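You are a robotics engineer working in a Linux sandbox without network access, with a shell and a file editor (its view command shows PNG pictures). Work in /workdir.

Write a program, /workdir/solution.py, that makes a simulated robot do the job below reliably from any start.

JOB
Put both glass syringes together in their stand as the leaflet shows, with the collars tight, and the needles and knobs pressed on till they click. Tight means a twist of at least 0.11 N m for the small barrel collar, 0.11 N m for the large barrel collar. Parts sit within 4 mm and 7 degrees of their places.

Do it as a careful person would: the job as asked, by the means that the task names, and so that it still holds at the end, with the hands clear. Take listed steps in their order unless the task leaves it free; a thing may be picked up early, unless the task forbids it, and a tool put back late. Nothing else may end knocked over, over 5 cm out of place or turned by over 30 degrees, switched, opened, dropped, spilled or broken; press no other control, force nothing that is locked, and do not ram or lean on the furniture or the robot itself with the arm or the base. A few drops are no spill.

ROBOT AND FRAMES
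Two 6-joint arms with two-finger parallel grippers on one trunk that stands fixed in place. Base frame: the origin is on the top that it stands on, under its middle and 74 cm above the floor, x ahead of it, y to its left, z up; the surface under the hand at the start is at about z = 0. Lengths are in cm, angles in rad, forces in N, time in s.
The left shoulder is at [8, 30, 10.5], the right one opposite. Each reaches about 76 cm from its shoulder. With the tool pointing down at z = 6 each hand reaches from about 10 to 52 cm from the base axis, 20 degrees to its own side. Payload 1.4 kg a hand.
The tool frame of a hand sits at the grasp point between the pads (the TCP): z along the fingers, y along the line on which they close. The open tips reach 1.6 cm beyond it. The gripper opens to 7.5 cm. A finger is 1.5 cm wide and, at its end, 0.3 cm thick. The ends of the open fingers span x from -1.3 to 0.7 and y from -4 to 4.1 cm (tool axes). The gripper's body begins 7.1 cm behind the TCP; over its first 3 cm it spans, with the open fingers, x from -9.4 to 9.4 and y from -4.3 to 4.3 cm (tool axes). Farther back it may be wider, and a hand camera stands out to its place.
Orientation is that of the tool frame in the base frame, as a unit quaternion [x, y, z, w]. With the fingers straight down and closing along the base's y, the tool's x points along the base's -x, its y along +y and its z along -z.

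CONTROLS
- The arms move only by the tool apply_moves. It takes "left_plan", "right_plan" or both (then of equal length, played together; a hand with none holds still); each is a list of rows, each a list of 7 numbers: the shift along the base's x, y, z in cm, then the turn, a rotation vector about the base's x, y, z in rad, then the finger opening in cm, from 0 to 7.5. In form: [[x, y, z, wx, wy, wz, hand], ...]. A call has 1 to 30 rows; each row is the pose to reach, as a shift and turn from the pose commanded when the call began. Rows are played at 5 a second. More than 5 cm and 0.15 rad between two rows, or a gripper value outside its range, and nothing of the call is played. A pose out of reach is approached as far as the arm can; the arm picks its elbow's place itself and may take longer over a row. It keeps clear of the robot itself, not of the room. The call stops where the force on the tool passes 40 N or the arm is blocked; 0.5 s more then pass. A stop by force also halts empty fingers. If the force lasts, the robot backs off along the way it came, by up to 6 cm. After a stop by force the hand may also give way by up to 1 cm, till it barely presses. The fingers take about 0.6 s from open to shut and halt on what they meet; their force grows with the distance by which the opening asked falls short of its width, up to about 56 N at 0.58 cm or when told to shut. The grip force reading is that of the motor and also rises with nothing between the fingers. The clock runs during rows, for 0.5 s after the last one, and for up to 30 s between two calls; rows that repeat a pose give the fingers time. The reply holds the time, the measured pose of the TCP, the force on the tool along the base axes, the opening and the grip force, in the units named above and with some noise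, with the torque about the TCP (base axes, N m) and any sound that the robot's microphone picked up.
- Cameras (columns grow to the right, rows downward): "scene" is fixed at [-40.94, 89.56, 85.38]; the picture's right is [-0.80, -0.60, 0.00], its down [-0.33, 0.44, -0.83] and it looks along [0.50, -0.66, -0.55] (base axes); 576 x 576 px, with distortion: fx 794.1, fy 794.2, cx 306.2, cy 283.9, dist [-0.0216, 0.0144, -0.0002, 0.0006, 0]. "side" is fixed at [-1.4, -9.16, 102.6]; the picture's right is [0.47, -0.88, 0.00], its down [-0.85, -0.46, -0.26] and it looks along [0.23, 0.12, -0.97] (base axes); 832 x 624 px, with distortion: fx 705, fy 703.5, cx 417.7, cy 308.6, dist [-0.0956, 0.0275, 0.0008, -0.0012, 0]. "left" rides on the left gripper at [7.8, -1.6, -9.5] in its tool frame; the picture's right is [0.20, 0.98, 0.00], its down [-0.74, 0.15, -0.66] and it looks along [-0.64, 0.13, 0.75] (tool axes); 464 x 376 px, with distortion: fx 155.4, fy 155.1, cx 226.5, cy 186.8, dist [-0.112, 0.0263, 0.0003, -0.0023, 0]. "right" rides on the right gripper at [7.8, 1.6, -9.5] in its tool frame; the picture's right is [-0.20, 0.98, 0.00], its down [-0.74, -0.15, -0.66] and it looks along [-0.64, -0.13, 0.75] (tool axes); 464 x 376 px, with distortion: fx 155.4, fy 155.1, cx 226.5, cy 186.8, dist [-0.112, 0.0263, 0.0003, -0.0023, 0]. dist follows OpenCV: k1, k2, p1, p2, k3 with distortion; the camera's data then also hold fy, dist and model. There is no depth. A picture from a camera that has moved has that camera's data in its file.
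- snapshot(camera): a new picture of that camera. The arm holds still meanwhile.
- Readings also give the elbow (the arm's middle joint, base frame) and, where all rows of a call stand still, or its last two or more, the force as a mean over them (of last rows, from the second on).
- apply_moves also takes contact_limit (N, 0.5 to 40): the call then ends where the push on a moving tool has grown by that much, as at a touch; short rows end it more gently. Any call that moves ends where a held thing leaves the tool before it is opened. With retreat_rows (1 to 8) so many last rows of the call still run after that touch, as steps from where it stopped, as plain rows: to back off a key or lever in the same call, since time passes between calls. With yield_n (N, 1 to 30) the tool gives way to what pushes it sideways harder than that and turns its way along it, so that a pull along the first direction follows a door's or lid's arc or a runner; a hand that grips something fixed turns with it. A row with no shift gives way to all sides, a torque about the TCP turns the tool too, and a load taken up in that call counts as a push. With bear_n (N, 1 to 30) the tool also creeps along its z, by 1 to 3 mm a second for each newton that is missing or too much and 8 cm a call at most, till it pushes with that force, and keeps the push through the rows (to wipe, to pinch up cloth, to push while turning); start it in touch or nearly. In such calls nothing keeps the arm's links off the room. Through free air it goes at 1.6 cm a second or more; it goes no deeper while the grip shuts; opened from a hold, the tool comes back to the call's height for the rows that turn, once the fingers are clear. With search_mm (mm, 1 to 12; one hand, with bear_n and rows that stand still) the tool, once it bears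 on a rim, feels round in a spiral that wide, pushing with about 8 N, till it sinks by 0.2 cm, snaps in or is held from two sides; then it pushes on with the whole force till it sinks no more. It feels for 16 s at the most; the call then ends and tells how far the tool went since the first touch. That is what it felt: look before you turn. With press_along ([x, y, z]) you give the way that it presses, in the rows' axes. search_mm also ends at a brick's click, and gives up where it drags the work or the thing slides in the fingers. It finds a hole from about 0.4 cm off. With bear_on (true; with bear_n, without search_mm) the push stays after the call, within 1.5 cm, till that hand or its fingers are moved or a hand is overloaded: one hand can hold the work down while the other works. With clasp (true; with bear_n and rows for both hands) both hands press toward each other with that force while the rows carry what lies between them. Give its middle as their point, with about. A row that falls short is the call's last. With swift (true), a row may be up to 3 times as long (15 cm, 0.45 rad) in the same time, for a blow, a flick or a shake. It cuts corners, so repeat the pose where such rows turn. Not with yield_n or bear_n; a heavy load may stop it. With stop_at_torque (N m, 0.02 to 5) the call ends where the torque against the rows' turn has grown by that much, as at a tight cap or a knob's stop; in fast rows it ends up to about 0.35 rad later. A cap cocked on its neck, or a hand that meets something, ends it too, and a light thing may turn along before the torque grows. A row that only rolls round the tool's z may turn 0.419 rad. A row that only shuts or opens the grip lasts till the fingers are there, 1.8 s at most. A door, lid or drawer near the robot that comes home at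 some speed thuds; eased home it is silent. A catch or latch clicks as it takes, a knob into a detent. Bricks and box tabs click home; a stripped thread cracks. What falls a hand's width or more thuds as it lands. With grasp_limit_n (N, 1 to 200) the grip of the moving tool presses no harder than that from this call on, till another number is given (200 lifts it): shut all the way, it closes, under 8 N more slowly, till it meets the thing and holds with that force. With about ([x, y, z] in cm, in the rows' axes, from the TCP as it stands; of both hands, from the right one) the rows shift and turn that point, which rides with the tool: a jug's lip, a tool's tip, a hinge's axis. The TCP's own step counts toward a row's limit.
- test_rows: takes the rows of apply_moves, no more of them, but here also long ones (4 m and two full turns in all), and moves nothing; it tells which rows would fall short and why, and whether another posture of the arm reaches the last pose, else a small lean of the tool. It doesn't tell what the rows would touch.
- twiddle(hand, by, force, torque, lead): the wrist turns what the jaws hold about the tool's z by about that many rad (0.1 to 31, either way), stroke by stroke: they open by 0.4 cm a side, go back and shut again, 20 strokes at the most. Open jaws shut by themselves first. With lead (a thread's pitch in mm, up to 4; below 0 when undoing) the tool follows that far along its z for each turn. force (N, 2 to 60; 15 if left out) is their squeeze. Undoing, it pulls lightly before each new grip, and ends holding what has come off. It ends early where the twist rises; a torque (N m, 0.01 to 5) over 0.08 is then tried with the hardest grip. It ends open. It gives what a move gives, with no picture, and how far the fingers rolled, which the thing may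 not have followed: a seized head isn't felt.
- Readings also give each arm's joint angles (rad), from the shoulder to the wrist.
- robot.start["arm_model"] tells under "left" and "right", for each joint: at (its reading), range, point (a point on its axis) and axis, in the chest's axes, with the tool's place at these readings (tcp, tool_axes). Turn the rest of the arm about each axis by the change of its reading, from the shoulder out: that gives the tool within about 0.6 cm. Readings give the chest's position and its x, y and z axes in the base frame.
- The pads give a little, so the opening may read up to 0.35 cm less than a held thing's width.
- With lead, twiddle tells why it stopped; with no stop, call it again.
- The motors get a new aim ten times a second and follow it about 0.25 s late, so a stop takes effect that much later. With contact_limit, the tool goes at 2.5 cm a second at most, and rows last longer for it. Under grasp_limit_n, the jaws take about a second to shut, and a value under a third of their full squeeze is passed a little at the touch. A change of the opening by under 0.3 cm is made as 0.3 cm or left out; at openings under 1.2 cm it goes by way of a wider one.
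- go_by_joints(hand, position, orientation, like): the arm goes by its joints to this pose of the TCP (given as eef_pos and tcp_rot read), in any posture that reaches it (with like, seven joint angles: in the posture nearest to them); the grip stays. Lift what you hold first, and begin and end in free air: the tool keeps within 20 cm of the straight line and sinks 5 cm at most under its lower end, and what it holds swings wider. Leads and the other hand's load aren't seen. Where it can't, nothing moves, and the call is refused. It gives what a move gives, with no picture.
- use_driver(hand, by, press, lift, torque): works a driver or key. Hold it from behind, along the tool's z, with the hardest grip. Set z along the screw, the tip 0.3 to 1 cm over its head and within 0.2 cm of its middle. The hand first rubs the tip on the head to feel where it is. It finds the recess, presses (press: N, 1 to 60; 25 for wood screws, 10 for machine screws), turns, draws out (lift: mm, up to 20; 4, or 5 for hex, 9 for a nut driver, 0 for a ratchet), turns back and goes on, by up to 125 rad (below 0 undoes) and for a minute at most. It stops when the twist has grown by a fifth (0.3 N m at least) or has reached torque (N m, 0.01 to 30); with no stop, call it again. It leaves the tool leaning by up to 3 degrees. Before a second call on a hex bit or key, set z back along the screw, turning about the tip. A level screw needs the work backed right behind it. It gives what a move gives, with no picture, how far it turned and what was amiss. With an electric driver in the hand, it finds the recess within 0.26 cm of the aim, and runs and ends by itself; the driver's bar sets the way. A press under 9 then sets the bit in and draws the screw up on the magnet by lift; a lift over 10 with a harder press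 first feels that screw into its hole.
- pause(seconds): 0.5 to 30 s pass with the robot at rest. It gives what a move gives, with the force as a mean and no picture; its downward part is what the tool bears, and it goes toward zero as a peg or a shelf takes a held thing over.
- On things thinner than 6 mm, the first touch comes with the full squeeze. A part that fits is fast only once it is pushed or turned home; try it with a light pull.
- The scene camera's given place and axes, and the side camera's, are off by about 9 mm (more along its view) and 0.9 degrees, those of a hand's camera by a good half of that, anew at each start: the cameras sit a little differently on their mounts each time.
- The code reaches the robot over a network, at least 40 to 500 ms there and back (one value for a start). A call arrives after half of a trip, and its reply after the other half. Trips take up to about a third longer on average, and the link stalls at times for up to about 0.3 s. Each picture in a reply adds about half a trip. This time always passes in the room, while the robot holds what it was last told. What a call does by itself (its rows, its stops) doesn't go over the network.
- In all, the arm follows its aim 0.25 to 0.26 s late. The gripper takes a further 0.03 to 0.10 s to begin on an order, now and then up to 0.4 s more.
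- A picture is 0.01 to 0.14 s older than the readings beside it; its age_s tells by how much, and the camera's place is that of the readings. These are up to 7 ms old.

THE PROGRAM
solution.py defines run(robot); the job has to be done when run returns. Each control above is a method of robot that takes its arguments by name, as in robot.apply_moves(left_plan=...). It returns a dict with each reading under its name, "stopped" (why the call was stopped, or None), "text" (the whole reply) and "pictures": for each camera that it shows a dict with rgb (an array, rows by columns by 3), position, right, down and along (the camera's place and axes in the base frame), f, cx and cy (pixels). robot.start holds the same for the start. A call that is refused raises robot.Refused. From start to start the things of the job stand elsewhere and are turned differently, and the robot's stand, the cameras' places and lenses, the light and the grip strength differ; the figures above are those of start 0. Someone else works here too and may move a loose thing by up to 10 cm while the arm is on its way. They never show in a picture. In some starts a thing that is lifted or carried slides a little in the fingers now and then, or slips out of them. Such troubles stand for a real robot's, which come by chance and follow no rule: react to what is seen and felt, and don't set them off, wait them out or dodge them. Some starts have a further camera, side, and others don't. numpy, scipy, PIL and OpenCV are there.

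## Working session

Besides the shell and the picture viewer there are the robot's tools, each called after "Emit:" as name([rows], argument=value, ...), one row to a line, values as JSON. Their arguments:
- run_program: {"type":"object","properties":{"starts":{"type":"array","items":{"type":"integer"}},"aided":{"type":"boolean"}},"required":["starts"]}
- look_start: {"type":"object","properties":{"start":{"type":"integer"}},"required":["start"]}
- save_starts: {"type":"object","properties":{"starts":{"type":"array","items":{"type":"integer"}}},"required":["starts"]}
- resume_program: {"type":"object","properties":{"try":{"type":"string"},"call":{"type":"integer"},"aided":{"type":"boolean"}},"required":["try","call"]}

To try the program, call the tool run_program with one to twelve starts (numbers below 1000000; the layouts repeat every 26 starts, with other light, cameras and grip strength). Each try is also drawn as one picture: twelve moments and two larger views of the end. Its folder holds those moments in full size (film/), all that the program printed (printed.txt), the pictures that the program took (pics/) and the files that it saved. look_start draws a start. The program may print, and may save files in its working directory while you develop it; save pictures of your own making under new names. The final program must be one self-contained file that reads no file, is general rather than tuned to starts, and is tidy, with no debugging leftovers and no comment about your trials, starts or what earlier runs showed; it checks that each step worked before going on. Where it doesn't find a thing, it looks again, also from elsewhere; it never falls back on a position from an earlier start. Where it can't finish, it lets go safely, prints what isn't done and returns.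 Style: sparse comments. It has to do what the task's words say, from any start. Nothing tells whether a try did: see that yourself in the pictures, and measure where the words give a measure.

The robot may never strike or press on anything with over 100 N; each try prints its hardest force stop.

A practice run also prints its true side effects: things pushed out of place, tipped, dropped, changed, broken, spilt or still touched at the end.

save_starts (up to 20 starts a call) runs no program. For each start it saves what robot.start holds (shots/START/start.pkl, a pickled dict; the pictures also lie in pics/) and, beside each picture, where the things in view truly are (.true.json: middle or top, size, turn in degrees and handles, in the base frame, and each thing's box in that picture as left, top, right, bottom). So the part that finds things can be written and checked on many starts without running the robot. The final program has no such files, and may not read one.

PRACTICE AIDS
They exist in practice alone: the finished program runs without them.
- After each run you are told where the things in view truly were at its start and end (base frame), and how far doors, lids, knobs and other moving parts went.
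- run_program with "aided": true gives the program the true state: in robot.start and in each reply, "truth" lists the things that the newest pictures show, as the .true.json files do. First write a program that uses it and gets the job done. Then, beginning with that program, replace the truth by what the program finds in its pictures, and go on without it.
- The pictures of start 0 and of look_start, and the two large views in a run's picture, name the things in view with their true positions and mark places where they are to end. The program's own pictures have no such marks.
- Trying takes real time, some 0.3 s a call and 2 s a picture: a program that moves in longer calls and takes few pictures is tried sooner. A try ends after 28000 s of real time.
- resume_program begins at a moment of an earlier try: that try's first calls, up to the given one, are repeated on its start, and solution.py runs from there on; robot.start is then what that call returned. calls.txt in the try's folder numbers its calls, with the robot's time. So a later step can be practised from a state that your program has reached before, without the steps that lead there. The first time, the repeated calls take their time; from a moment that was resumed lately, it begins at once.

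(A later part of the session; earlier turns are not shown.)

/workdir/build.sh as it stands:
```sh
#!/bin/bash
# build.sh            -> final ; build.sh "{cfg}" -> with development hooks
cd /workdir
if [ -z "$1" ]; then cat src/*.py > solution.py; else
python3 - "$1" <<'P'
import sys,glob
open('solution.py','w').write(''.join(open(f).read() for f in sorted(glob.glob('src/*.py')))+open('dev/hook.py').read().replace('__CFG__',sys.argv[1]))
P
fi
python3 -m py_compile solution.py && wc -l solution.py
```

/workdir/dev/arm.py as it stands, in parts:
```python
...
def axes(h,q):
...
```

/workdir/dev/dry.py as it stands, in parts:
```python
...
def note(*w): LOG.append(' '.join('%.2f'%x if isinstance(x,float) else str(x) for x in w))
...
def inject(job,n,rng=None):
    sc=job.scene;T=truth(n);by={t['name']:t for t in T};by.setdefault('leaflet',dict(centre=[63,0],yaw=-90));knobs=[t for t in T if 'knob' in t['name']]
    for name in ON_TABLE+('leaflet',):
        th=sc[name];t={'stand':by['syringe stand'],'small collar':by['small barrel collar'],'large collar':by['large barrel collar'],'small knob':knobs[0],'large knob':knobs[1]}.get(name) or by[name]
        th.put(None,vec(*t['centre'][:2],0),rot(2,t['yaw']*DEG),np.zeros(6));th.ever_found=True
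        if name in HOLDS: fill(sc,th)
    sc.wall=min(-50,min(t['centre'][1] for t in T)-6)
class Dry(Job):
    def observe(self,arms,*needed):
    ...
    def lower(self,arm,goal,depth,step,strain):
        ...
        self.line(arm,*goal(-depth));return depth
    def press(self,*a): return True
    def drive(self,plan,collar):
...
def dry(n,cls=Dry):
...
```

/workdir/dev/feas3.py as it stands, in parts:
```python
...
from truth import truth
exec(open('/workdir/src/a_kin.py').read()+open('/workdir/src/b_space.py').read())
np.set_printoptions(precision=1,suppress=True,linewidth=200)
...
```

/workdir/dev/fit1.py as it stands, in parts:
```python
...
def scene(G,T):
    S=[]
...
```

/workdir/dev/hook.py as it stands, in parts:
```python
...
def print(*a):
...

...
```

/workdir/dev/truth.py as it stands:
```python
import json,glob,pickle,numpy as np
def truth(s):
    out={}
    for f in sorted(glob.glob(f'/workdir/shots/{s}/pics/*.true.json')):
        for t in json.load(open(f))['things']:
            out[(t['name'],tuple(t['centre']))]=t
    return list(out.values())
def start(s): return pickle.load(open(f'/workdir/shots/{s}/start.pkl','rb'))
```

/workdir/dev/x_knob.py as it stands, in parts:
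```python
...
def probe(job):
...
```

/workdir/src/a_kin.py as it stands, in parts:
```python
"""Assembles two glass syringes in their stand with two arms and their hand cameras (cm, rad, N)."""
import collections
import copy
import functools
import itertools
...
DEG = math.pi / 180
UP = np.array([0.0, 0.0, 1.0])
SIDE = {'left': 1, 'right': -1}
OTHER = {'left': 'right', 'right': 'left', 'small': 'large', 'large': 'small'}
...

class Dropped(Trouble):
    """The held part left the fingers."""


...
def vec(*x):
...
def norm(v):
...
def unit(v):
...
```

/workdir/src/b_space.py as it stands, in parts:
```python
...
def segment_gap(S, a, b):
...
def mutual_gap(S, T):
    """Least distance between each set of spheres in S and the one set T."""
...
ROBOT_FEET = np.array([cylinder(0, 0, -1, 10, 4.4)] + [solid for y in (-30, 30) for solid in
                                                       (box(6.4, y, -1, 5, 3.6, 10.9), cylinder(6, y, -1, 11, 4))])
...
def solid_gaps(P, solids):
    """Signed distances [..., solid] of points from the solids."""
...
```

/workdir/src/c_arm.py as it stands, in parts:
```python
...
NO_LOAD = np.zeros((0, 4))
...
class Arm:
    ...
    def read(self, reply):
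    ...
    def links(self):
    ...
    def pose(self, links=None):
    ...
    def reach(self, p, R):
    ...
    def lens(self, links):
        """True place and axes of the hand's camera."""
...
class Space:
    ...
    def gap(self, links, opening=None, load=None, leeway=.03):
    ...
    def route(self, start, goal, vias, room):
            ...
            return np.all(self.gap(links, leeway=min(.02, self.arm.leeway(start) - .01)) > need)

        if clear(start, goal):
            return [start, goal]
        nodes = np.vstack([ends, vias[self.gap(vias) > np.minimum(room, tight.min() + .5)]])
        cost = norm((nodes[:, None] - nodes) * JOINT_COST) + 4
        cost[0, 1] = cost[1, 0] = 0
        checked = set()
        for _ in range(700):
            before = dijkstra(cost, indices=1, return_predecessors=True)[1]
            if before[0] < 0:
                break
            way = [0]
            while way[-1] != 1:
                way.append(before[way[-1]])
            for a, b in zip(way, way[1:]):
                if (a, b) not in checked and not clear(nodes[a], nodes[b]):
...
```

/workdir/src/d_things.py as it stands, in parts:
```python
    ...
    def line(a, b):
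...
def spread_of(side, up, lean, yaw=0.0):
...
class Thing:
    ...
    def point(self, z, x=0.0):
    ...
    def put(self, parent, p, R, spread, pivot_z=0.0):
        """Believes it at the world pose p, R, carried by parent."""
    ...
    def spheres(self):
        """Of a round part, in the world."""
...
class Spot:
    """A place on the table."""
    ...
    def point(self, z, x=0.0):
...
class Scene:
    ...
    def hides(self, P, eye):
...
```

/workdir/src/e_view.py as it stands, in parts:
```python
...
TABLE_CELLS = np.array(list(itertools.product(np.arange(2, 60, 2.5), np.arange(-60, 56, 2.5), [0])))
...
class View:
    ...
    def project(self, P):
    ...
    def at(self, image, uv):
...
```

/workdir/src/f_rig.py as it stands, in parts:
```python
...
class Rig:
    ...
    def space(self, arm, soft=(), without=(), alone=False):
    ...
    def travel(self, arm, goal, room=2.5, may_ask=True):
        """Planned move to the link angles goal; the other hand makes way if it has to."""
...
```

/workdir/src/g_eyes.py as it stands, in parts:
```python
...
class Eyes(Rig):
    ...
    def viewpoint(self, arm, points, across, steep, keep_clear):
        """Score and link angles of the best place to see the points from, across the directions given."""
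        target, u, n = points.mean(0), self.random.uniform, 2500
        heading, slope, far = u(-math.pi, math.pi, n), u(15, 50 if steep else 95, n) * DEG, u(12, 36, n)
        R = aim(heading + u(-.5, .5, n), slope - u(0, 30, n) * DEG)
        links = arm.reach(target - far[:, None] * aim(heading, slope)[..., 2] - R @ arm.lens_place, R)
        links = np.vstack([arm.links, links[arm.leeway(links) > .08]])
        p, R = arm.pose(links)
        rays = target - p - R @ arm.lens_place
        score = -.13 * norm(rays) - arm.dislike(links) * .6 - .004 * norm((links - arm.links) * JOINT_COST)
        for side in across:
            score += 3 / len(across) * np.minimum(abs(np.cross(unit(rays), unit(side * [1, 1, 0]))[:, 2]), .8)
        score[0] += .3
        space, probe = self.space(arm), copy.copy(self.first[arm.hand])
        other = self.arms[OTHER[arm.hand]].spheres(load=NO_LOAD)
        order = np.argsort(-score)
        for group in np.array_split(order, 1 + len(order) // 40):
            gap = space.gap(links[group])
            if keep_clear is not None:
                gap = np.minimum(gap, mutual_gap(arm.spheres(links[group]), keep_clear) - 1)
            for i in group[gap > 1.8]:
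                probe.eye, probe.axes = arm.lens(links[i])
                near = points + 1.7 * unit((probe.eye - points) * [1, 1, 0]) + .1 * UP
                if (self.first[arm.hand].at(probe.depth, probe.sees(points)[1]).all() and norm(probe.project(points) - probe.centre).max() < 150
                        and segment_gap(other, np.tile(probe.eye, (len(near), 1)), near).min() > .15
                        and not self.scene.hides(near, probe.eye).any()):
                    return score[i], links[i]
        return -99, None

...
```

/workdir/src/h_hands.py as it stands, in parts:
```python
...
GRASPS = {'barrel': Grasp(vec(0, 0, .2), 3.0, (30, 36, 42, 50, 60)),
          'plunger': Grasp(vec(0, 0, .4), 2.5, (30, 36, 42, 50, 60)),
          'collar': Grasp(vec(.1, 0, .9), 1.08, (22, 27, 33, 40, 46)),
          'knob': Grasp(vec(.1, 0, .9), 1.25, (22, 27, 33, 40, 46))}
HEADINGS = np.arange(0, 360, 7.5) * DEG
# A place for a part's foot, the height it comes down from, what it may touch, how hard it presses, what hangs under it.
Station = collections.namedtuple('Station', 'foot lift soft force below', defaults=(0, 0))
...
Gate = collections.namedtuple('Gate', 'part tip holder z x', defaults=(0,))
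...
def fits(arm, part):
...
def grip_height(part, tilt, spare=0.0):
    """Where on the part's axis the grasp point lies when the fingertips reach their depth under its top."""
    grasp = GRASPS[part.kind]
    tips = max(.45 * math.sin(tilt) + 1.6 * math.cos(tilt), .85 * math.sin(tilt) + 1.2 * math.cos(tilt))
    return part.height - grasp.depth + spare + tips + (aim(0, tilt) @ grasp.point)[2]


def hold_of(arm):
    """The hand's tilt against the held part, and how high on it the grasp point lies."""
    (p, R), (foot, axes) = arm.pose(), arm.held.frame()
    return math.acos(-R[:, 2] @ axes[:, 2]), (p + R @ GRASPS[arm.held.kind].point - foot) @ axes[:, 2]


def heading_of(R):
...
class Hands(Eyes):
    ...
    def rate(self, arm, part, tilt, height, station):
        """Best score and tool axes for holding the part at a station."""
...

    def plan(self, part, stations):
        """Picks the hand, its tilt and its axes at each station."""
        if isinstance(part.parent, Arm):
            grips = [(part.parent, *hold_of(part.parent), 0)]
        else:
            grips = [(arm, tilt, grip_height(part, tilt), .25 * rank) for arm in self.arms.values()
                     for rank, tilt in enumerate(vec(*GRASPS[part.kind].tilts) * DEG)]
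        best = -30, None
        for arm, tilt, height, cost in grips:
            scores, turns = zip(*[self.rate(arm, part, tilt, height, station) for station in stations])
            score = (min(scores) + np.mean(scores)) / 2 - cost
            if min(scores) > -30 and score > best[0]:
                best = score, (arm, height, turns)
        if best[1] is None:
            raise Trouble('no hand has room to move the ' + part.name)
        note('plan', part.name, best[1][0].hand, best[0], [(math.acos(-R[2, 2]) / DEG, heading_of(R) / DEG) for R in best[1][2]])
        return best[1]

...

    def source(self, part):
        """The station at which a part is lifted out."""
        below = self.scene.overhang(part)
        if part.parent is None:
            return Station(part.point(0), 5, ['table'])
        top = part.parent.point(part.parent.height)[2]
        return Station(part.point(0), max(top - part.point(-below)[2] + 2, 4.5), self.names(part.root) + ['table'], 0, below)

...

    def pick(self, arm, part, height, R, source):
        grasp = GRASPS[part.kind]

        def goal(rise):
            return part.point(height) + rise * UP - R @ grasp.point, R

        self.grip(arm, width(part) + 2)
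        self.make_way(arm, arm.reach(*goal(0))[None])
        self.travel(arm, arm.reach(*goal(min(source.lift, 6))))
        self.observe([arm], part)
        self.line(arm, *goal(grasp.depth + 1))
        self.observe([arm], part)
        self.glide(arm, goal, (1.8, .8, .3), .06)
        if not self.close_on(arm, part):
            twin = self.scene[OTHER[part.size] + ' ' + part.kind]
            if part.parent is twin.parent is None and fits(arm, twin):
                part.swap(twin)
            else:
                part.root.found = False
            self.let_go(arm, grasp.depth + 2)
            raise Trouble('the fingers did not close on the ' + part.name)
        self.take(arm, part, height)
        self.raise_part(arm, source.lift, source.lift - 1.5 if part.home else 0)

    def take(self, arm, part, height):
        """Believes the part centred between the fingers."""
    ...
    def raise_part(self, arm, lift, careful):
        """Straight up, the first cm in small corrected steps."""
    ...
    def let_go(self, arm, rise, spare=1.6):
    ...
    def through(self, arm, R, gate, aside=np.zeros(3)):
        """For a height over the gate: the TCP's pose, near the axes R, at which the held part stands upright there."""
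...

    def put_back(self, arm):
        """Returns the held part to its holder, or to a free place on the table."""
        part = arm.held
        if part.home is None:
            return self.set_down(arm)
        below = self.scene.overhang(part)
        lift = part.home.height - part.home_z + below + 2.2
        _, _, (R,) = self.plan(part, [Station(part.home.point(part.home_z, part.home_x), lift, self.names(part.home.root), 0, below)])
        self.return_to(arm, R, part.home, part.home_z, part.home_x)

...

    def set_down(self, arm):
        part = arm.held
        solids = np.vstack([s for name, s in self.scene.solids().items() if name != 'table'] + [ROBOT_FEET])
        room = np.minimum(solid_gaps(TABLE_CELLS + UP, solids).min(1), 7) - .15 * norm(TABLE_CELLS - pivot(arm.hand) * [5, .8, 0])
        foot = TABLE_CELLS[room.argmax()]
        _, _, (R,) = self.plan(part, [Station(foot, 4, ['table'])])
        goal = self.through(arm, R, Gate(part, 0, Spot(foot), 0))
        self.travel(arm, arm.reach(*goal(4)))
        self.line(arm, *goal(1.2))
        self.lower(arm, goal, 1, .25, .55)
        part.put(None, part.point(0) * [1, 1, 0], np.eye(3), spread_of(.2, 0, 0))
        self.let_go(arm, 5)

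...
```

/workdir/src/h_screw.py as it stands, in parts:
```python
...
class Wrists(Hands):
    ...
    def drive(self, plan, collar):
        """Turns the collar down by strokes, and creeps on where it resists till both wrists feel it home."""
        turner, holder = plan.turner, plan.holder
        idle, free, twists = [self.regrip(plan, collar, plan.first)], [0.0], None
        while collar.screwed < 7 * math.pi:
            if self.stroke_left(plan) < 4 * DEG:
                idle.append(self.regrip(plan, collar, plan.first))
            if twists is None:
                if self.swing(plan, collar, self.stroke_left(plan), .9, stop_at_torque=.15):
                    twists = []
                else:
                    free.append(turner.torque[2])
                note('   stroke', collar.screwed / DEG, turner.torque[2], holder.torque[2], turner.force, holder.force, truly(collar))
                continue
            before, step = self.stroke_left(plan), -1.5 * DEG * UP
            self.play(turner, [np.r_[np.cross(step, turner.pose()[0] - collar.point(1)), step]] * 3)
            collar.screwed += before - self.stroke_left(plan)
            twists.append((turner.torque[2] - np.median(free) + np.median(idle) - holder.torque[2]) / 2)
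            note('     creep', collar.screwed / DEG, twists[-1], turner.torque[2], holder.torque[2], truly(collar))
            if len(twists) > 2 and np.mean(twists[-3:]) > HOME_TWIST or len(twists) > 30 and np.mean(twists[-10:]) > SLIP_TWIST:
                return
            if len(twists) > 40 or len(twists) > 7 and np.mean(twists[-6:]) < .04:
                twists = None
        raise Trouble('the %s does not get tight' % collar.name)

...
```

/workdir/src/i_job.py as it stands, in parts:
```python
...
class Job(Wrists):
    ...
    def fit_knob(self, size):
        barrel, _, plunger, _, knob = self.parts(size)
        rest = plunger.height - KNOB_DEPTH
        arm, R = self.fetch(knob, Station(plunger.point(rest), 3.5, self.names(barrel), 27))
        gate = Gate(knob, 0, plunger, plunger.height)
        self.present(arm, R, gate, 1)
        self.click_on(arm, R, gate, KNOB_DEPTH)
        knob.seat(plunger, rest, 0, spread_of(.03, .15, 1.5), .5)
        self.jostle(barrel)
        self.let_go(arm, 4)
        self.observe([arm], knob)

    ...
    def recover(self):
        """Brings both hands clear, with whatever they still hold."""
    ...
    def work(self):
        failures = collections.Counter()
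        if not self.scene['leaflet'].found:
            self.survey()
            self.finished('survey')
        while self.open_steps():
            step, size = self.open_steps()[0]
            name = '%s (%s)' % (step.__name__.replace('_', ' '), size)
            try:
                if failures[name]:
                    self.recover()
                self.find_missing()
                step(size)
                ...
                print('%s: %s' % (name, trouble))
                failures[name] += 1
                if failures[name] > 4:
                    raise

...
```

```bash
cd /workdir && python3 - <<'P'
def sub(f, a, b, n=1):
    s = open(f).read()
    assert s.count(a) >= 1, (f, a)
    if n == 1: assert s.count(a) == 1, (f, a, s.count(a))
    open(f, 'w').write(s.replace(a, b))
f='src/h_hands.py'
s=open(f).read()
i=s.index('    def plan(self, part, stations):');j=s.index('    def source(self, part):')
s=s[:i]+'''    def plan(self, part, stations, tilts=None):
        """Picks the hand, its grip height and its axes at each station; without tilts, for the grip that it has."""
        if tilts is None:
            grips = [(part.parent, *hold_of(part.parent), 0)]
        else:
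            grips = [(arm, tilt, grip_height(part, tilt), .25 * rank) for arm in self.arms.values()
                     for rank, tilt in enumerate(vec(*tilts) * DEG)]
        best = -30, None
        for arm, tilt, height, cost in grips:
            scores, turns = zip(*[self.rate(arm, part, tilt, height, station) for station in stations])
            score = (min(scores) + np.mean(scores)) / 2 - cost
            if min(scores) > -30 and score > best[0]:
                best = score, (arm, height, turns)
        if best[1] is None:
            raise NoRoom('no hand has room to move the ' + part.name)
        note('plan', part.name, best[1][0].hand, best[0], [(math.asin(-R[2, 0]) / DEG, heading_of(R) / DEG) for R in best[1][2]])
        return best[1]

    def fetch(self, part, *stations):
        """Gets the part into a hand that can take it to the stations; returns the hand and its axes at each."""
        if isinstance(part.parent, Arm):
            try:
                arm, _, turns = self.plan(part, stations)
                return arm, *turns
            except NoRoom:
                self.put_back(part.parent, *stations)
        try:
            arm, *turns = self.pick(part, stations, GRASPS[part.kind].tilts)
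        except NoRoom:
            if part.parent:
                raise
            self.set_down(self.pick(part, (), AWKWARD_TILTS)[0], *stations)
            arm, *turns = self.pick(part, stations, GRASPS[part.kind].tilts)
        return arm, *turns

'''+s[j:]
i=s.index('    def pick(self, arm, part, height, R, source):');j=s.index('        def goal(rise):\n            return part.point(height)')
s=s[:i]+'''    def pick(self, part, stations, tilts):
        grasp, source = GRASPS[part.kind], self.source(part)
        arm, height, (R, *turns) = self.plan(part, (source, *stations), tilts)

'''+s[j:]
s=s.replace('''        self.raise_part(arm, source.lift, source.lift - 1.5 if part.home else 0)
''','''        self.raise_part(arm, source.lift, source.lift - 1.5 if part.home else 0)
        return arm, *turns
''')
i=s.index('    def set_down(self, arm):');j=s.index('    def press(self')
s=s[:i]+'''    def set_down(self, arm, *stations):
        """Stands the held part on a free spot from where a hand can take it to the stations."""
        part = arm.held
        solids = np.vstack([s for name, s in self.scene.solids().items() if name != 'table'] + [ROBOT_FEET])
        room = np.minimum(solid_gaps(TABLE_CELLS + UP, solids).min(1), 7) - .12 * norm(TABLE_CELLS - [30, 20 * SIDE[arm.hand], 0])
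        for _ in range(20):
            spot = Station(TABLE_CELLS[room.argmax()], 5, ['table'])
            room[norm(TABLE_CELLS - spot.foot) < 6] = -99
            with contextlib.suppress(NoRoom):
                self.plan(part, (spot, *stations), GRASPS[part.kind].tilts)
                _, _, (R,) = self.plan(part, [spot])
                break
        else:
            raise NoRoom('no free spot for the ' + part.name)
        goal = self.through(arm, R, Gate(part, 0, Spot(spot.foot), 0))
        self.travel(arm, arm.reach(*goal(4)))
        self.observe([arm])
        self.line(arm, *goal(1.2))
        self.lower(arm, goal, 1, .25, .55)
        part.put(None, part.point(0) * [1, 1, 0], np.eye(3), spread_of(.2, 0, 0))
        self.let_go(arm, 5)

'''+s[j:]
s=s.replace('''    def put_back(self, arm):
''','''    def put_back(self, arm, *stations):
''').replace("            return self.set_down(arm)\n","            return self.set_down(arm, *stations)\n")
s=s.replace("HEADINGS = np.arange","AWKWARD_TILTS = (22, 10, 0, -10, -18, -25, 33, 46)\nHEADINGS = np.arange")
s=s.replace("    tips = max(.45 * math.sin(tilt) + 1.6 * math.cos(tilt), .85 * math.sin(tilt) + 1.2 * math.cos(tilt))\n",
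 "    tips = max(x * math.sin(tilt) + z * math.cos(tilt) for x, z in ((-.6, 1.6), (.45, 1.6), (.85, 1.2)))\n")
s=s.replace("    return math.acos(-R[:, 2] @ axes[:, 2]), (p + R","    x, _, z = -axes[:, 2] @ R\n    return math.atan2(x, z), (p + R")
open(f,'w').write(s)
sub('src/a_kin.py','import collections\n','import collections\nimport contextlib\n')
sub('src/a_kin.py','class Dropped(Trouble):','class NoRoom(Trouble):\n    """No posture fits."""\n\n\nclass Dropped(Trouble):')
sub('dev/dry.py',"    sc.wall=min(-50,min(t['centre'][1] for t in T)-6)\n","    sc.wall=min(-41.8,np.mean([t['centre'][1] for t in T if 'block' in t['name'] or 'stand' in t['name']])-60)\n")
P
cd dev && export OMP_NUM_THREADS=1 OPENBLAS_NUM_THREADS=1 && (timeout 560 python3 dry.py $(seq 0 12) > /tmp/d1.txt 2>&1 & timeout 560 python3 dry.py $(seq 13 25) > /tmp/d2.txt 2>&1; wait); cat /tmp/d1.txt /tmp/d2.txt | cut -c1-300
```

```text
0 ok calls 389 rows 1349 11s | l2.98 l2.99 l1.38 l2.59 l1.01 l2.50 r2.74 r2.50 l2.59 l2.23 Sr9.83 Sr8.78 r2.48 r2.49 | [('no side view: no free place to', 2)]
1 ok calls 387 rows 1154 30s | r2.99 r2.97 r1.59 r2.54 r1.67 r2.90 r2.73 r2.72 r2.63 r2.73 Sl9.65 Sl10.19 r2.67 r2.66 | [('no view from there: no clear w', 3)]
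2 ok calls 388 rows 1345 36s | l2.98 l2.94 r1.66 r2.98 l1.61 l2.47 r2.93 r2.51 r2.80 r1.95 Sl9.89 Sl10.14 r2.71 r2.36 | [('no view from there: no clear w', 3), ('no side view: no free place to', 1)]
3 ok calls 387 rows 1179 5s | r2.98 r2.99 r1.68 r2.97 r1.68 r2.89 r2.83 r2.74 r2.68 r2.74 Sl9.93 Sl9.79 r2.72 r2.39 | []
4 ok calls 394 rows 1308 6s | l2.99 l2.99 l1.29 l2.38 l1.56 l2.87 r2.87 r2.74 r2.75 r2.65 Sl10.06 Sr10.12 r2.74 r2.74 | []
5 ok calls 390 rows 1246 6s | r2.99 r2.99 r1.63 r2.74 r1.62 r2.72 r2.73 r2.71 r2.56 l1.70 Sl10.09 Sl10.04 r2.49 r2.49 | []
6 ok calls 395 rows 1321 16s | l2.98 l2.99 l1.57 l2.38 l1.61 l2.66 l2.56 l2.65 l2.36 l2.57 Sr6.01 Sr10.06 l2.15 r2.48 | [('no view from there: no clear w', 1)]
7 ok calls 390 rows 1341 17s | l2.98 l2.98 l1.57 l2.98 l1.68 l2.91 r2.99 r2.74 r2.83 l2.52 Sl9.05 Sr10.06 r2.70 r2.60 | []
8 ok calls 393 rows 1314 7s | l2.99 l2.98 r1.42 r2.98 l1.62 l2.89 l2.72 l2.72 l2.74 l2.45 Sl9.61 Sr10.14 r2.47 r2.47 | []
9 ok calls 413 rows 1313 6s | l2.99 l2.99 l1.42 l2.99 l1.46 l2.25 l2.98 l2.48 l2.78 l2.49 Sr9.27 Sr9.72 r3.00 l2.73 r2.98 l2.73 l2.48 | []
fit knob (large): no hand has room to move the large knob
fit knob (large): no hand has room to move the large knob
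fit knob (large): no hand has room to move the large knob
fit knob (large): no hand has room to move the large knob
fit knob (large): no hand has room to move the large knob
10 FAILED no hand has room to move the large knob calls 368 rows 1131 6s | l2.99 l2.99 l1.68 l2.98 l1.64 l2.74 l2.98 l2.48 l2.81 l2.71 Sr8.01 Sr10.11 l2.68 | []
11 ok calls 396 rows 1317 16s | l2.97 l2.99 l1.46 l2.91 l1.47 l2.63 l2.73 r2.49 l2.78 l2.62 Sr9.72 Sr10.15 l2.71 r2.12 | [('no view from there: no clear w', 1)]
12 ok calls 393 rows 1279 6s | l2.98 l2.97 r1.39 r2.86 l1.64 l2.81 l2.49 r2.66 l2.48 r2.35 Sr9.44 Sr10.13 r2.49 r2.48 | []
13 ok calls 389 rows 1215 6s | l2.99 l2.99 r1.68 r2.98 l1.57 l2.29 r2.98 r2.68 r2.77 r2.48 Sr9.34 Sr10.14 r2.53 r2.47 | []
14 ok calls 394 rows 1293 6s | l2.98 l2.98 r1.43 r2.99 l1.63 l2.68 r2.73 r2.62 r2.49 l2.68 Sr9.23 Sr10.16 l2.19 l2.60 | []
15 ok calls 394 rows 1253 6s | l2.99 l3.00 l1.68 l3.00 l1.66 l2.85 l2.75 l2.24 l2.73 l2.74 Sr9.58 Sr9.81 r2.50 l2.71 | []
16 ok calls 393 rows 1328 22s | l2.98 l2.98 l1.52 l2.99 l1.57 l2.85 l2.74 r2.73 l2.69 r2.62 Sr9.91 Sr10.05 l2.49 r2.73 | [('no view from there: no clear w', 1)]
17 ok calls 410 rows 1342 25s | l2.99 l2.73 r1.55 r2.25 r1.42 r2.98 r2.72 r2.51 l2.73 r2.09 Sr10.09 Sr9.45 r0.63 l2.74 r2.68 l2.74 r2.41 | [('no view from there: no clear w', 2)]
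18 ok calls 394 rows 1271 7s | l2.98 l2.98 l1.48 l2.98 l1.56 l2.37 l2.63 r2.48 l2.73 l2.42 Sr8.01 Sr10.17 l1.73 l2.48 | []
19 ok calls 411 rows 1410 7s | r2.99 l2.99 l1.58 l2.98 r1.63 r2.81 r2.99 r2.74 r2.80 l0.53 Sl9.62 Sl9.45 r0.66 r2.75 r2.70 r2.75 r2.60 | []
20 ok calls 388 rows 1283 38s | r2.98 l2.99 r1.70 r3.00 r1.65 r2.86 r2.99 r2.73 r2.66 r2.73 Sl9.36 Sl10.17 r2.75 r2.73 | [('no view from there: no clear w', 3), ('no side view: no free place to', 1)]
21 ok calls 393 rows 1214 6s | l2.98 l2.98 l1.47 l3.00 l1.47 l2.69 l2.99 l2.72 l2.84 l2.56 Sr10.15 Sr9.91 l2.71 r0.79 | []
22 ok calls 393 rows 1295 7s | l2.98 l2.98 l1.50 l2.97 l1.43 l2.65 l2.78 l2.73 l2.73 l2.66 Sr9.55 Sr8.27 l1.94 l2.56 | []
23 ok calls 394 rows 1290 7s | l2.98 l2.98 l1.51 l3.00 l1.64 l2.87 l2.92 l2.72 l2.74 l2.73 Sr9.76 Sr9.43 r2.58 l2.58 | []
24 ok calls 392 rows 1247 7s | l2.98 l2.99 l1.17 l2.98 l1.61 l2.47 l2.48 r2.51 r2.23 r2.44 Sr9.46 Sr10.02 l2.47 r2.45 | []
25 ok calls 392 rows 1221 6s | l3.00 l2.98 l1.39 l2.82 l1.55 l2.88 l2.74 r2.66 l2.60 l2.73 Sr9.77 Sr10.13 l2.64 l2.71 | []
```

```bash
cd /workdir/dev && export OMP_NUM_THREADS=1 OPENBLAS_NUM_THREADS=1 && sed -i "s/by.setdefault('leaflet',dict(centre=\[63,0\],yaw=-90))/by.setdefault('leaflet',dict(centre=[63,np.mean([t['centre'][1] for t in T if 'block' in t['name'] or 'stand' in t['name']])],yaw=-90))/" dry.py && cat > dr2.py <<'P'
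from dry import *
class D(Dry):
    def travel(self,arm,goal,**k):
        try: return super().travel(arm,goal,**k)
        except Trouble as e:
            o=self.arms[OTHER[arm.hand]];sp=self.space(arm);L=np.linspace(arm.links,goal,9)
            print('   no way',arm.hand,'from',arm.pose()[0],(arm.links/DEG).round(),'to',arm.pose(goal)[0],(goal/DEG).round(),'other',o.held and o.held.name,o.pose()[0],(o.links/DEG).round(),'gaps',sp.gap(L),mutual_gap(arm.spheres(L),o.spheres()));raise
    def face(self,points,arms,*a,**k):
        try: return super().face(points,arms,*a,**k)
        except Trouble as e:
            o=self.arms[OTHER[arms[0].hand]];print('   no face',arms[0].hand,points.ravel(),o.held.name,(o.links/DEG).round());raise
for n in map(int,sys.argv[1:]): print(n,dry(n,D)[2:])
P
(python3 dr2.py 0 1 10 > /tmp/d1.txt 2>&1 & python3 dr2.py 2 20 > /tmp/d2.txt 2>&1; wait); cat /tmp/d1.txt /tmp/d2.txt
```

```text
   no face left [ 6.41 13.26 17.2   6.41 13.26 19.4 ] large plunger [89. 15. 56. 67.  0.  0.]
   no face left [ 6.41 13.26 20.3   6.41 13.26 22.5 ] large knob [89. 20. 56. 71.  0.  1.]
0 ('ok', 10.69128704071045)
   no way left from [25.81 43.55 25.  ] [ 34. -32. 107.  60.  -0.   0.] to [10.33 16.23 21.25] [-107.  -49.  119.   79.   40.   47.] other small barrel [15.28  7.99 15.11] [76.  8. 92. 50. -1. -1.] gaps [ 9.14  9.09  9.03  7.29  3.34  0.37 -1.38 -0.99  2.53] [14.15 14.71 11.04  8.29  4.34  1.37 -0.38  0.01  3.53]
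   no way left from [25.81 43.55 25.  ] [ 34. -32. 107.  60.  -0.   0.] to [ 4.54  7.61 12.84] [-128.  -19.  131.   67.   62.   88.] other small barrel [15.28  7.99 15.11] [76.  8. 92. 50. -1. -1.] gaps [ 9.14  9.18  7.63  2.89 -0.51 -4.91 -3.59 -1.05  2.47] [14.15 13.95  8.63  3.89  0.49 -3.91 -2.59 -0.05  3.65]
   no way left from [25.81 43.55 25.  ] [ 34. -32. 107.  60.   0.   0.] to [ 6.74  4.33 14.13] [-125.  -41.  163.  -15.   72.   17.] other large barrel [14.86  2.01 16.31] [ 74.  -5. 103.  52.   0.   0.] gaps [ 9.14  9.11  9.09  9.06  4.5  -0.39 -2.52 -0.22  2.15] [18.25 21.32 18.05 12.93  5.5   0.61 -1.52  0.78  4.04]
1 ('ok', 29.313892364501953)
fit knob (large): a straight move is out of reach
10 ('ok', 5.723575830459595)
   no way left from [25.81 43.55 25.  ] [ 34. -32. 107.  60.  -0.   0.] to [ 8.38  9.48 12.83] [-121.  -33.  139.   59.   61.   73.] other small barrel [19.15  9.88 15.11] [71. 15. 84. 51.  2.  3.] gaps [ 9.14  9.14  6.92  3.51 -3.85 -4.35 -2.87 -0.86  2.97] [15.5  12.49  7.92  4.51 -2.85 -3.35 -1.87  0.14  3.97]
   no way left from [25.81 43.55 25.  ] [ 34. -32. 107.  60.  -0.   0.] to [ 9.96  9.53 14.77] [-126.  -22.  137.   78.   77.  104.] other small barrel [19.15  9.88 15.11] [71. 15. 84. 51.  2.  3.] gaps [ 9.14  9.17  5.83  2.87 -3.61 -4.57 -3.06 -0.86  4.  ] [15.5  11.78  6.83  3.87 -2.61 -3.57 -2.06  0.14  5.  ]
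   no way left from [25.81 43.55 25.  ] [ 34. -32. 107.  60.  -0.   0.] to [10.33 12.02 14.59] [-123.  -58.  149.   52.   64.   49.] other small barrel [19.15  9.88 15.11] [71. 15. 84. 51.  2.  3.] gaps [ 9.14  9.06  8.64  4.14 -0.82 -2.35 -2.74 -0.39  2.4 ] [15.5  13.04  9.64  5.14  0.18 -1.35 -1.74  0.61  3.4 ]
   no face left [19.17  9.98  6.9  19.17  9.98  9.1 ] small barrel [71. 15. 84. 51.  2.  3.]
2 ('ok', 36.57113718986511)
   no way left from [25.81 43.55 25.  ] [ 34. -32. 107.  60.  -0.  -0.] to [ 7.24 13.83 14.34] [-126.  -47.  137.   71.   52.   66.] other small barrel [15.96  6.34 15.11] [75.  5. 96. 49.  0.  0.] gaps [ 9.14  9.09  9.05  7.33  1.26 -1.87 -2.    0.22  3.14] [15.83 15.58 11.19  8.33  2.26 -0.87 -1.    1.22  4.14]
   no way left from [25.81 43.55 25.  ] [ 34. -32. 107.  60.  -0.  -0.] to [ 8.33  5.88 13.13] [-124.  -44.  164.   -5.   74.   24.] other small barrel [15.96  6.34 15.11] [75.  5. 96. 49.  0.  0.] gaps [ 9.14  9.1   9.06  7.78  0.6  -3.6  -3.01 -1.54  2.94] [15.83 17.77 14.    8.78  1.6  -2.6  -2.01 -0.54  3.94]
   no way left from [25.81 43.55 25.  ] [ 34. -32. 107.  60.  -0.  -0.] to [ 5.95  7.99 11.69] [-134.  -23.  145.   57.   77.   89.] other small barrel [15.96  6.34 15.11] [75.  5. 96. 49.  0.  0.] gaps [ 9.14  9.17  9.19  5.73 -0.78 -4.09 -2.79  0.71  1.92] [15.83 15.57 10.49  6.73  0.22 -3.09 -1.79  1.71  6.61]
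   no face left [15.99  6.44  6.9  15.99  6.44  9.1 ] small barrel [75.  5. 96. 49.  0.  0.]
20 ('ok', 37.708895206451416)
```

```bash
cd /workdir && python3 - <<'P'
def sub(f, a, b, n=1):
    s = open(f).read()
    assert s.count(a) >= 1, (f, a)
    if n == 1: assert s.count(a) == 1, (f, a, s.count(a))
    open(f, 'w').write(s.replace(a, b))
f='src/g_eyes.py'
s=open(f).read()
i=s.index('        space, probe = self.space(arm), copy.copy');j=s.index('    def face(self')
s=s[:i]+'''        space, probe, best = self.space(arm), copy.copy(self.first[arm.hand]), (-99, None)
        other = self.arms[OTHER[arm.hand]].spheres(load=NO_LOAD)
        for i in np.argsort(-score):
            if score[i] < best[0]:
                break
            probe.eye, probe.axes = arm.lens(links[i])
            near = points + 1.7 * unit((probe.eye - points) * [1, 1, 0]) + .1 * UP
            if (not probe.at(probe.depth, probe.project(points)).all() or norm(probe.project(points) - probe.centre).max() > 150
                    or segment_gap(other, np.tile(probe.eye, (len(near), 1)), near).min() < .15):
                continue
            gap = space.gap(links[i:i + 1])[0]
            if keep_clear is not None:
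                gap = min(gap, mutual_gap(arm.spheres(links[i]), keep_clear) - 1)
            if gap > 1.8 and not self.scene.hides(near, probe.eye).any():
                squeeze = space.gap(np.linspace(arm.links, links[i], 9)[3:]).min()
                fair = score[i] - .3 * max(4 - gap, 0) - .4 * np.clip(2 - squeeze, 0, 4)
                best = max(best, (fair, links[i]), key=lambda option: option[0])
        return best

'''+s[j:]
s=s.replace("target, u, n = points.mean(0), self.random.uniform, 2500","target, u, n = points.mean(0), self.random.uniform, 4000")
open(f,'w').write(s)
sub('src/c_arm.py','for _ in range(700):','for _ in range(400):')
sub('src/i_job.py','''        failures = collections.Counter()
''','''        failures, troubled = collections.Counter(), False
''')
sub('src/i_job.py','''                if failures[name]:
                    self.recover()
''','''                if troubled:
                    troubled = False
                    self.recover()
''')
sub('src/i_job.py','''                failures[name] += 1
''','''                failures[name] += 1
                troubled = True
''')
sub('src/i_job.py','''Station(plunger.point(rest), 3.5,''','''Station(plunger.point(rest), 4,''')
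sub('src/i_job.py','''        self.let_go(arm, 4)
''','''        self.let_go(arm, 3.5)
''')
P
cd dev && export OMP_NUM_THREADS=1 OPENBLAS_NUM_THREADS=1 && (timeout 560 python3 dry.py $(seq 0 12) > /tmp/d1.txt 2>&1 & timeout 560 python3 dry.py $(seq 13 25) > /tmp/d2.txt 2>&1; wait); cat /tmp/d1.txt /tmp/d2.txt | cut -d'|' -f1,3 | cut -c1-200
```

```text
0 ok calls 388 rows 1328 12s | [('no side view: no free place to', 2)]
1 ok calls 383 rows 1093 8s | []
2 ok calls 390 rows 1246 9s | []
3 ok calls 383 rows 1110 8s | []
4 ok calls 392 rows 1243 9s | []
5 ok calls 390 rows 1251 8s | []
6 ok calls 394 rows 1286 8s | []
7 ok calls 387 rows 1286 10s | []
8 ok calls 393 rows 1283 11s | []
9 ok calls 412 rows 1283 8s | []
10 ok calls 392 rows 1196 7s | []
11 ok calls 394 rows 1234 8s | []
12 ok calls 391 rows 1218 8s | []
13 ok calls 389 rows 1197 10s | []
14 ok calls 392 rows 1226 8s | []
15 ok calls 394 rows 1230 8s | []
16 ok calls 392 rows 1302 13s | []
17 ok calls 410 rows 1339 10s | []
18 ok calls 394 rows 1245 10s | []
19 ok calls 411 rows 1429 9s | []
20 ok calls 390 rows 1241 12s | []
21 ok calls 392 rows 1183 10s | []
22 ok calls 392 rows 1269 12s | []
23 ok calls 394 rows 1270 11s | []
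24 ok calls 391 rows 1175 8s | []
25 ok calls 394 rows 1232 8s | []
```

```bash
cd /workdir && python3 - <<'P'
f='src/h_screw.py';s=open(f).read()
s=s.replace('''        while collar.screwed < 7 * math.pi:
''','''        for _ in range(300):
            if collar.screwed > 7 * math.pi:
                break
''')
open(f,'w').write(s)
P
grep -n "def guard" -A8 dev/base.py; ./build.sh "dict(guard=12000)"
```

```text
97:def guard(sec):
98-    import signal,threading,os
99-    def boom(*a): raise TimeoutError('guard')
100-    try: signal.signal(signal.SIGALRM,boom);signal.alarm(sec)
101-    except ValueError: print('no alarm')
102-    t=threading.Timer(sec+30,lambda:os._exit(3));t.daemon=True;t.start()
2238 solution.py
```

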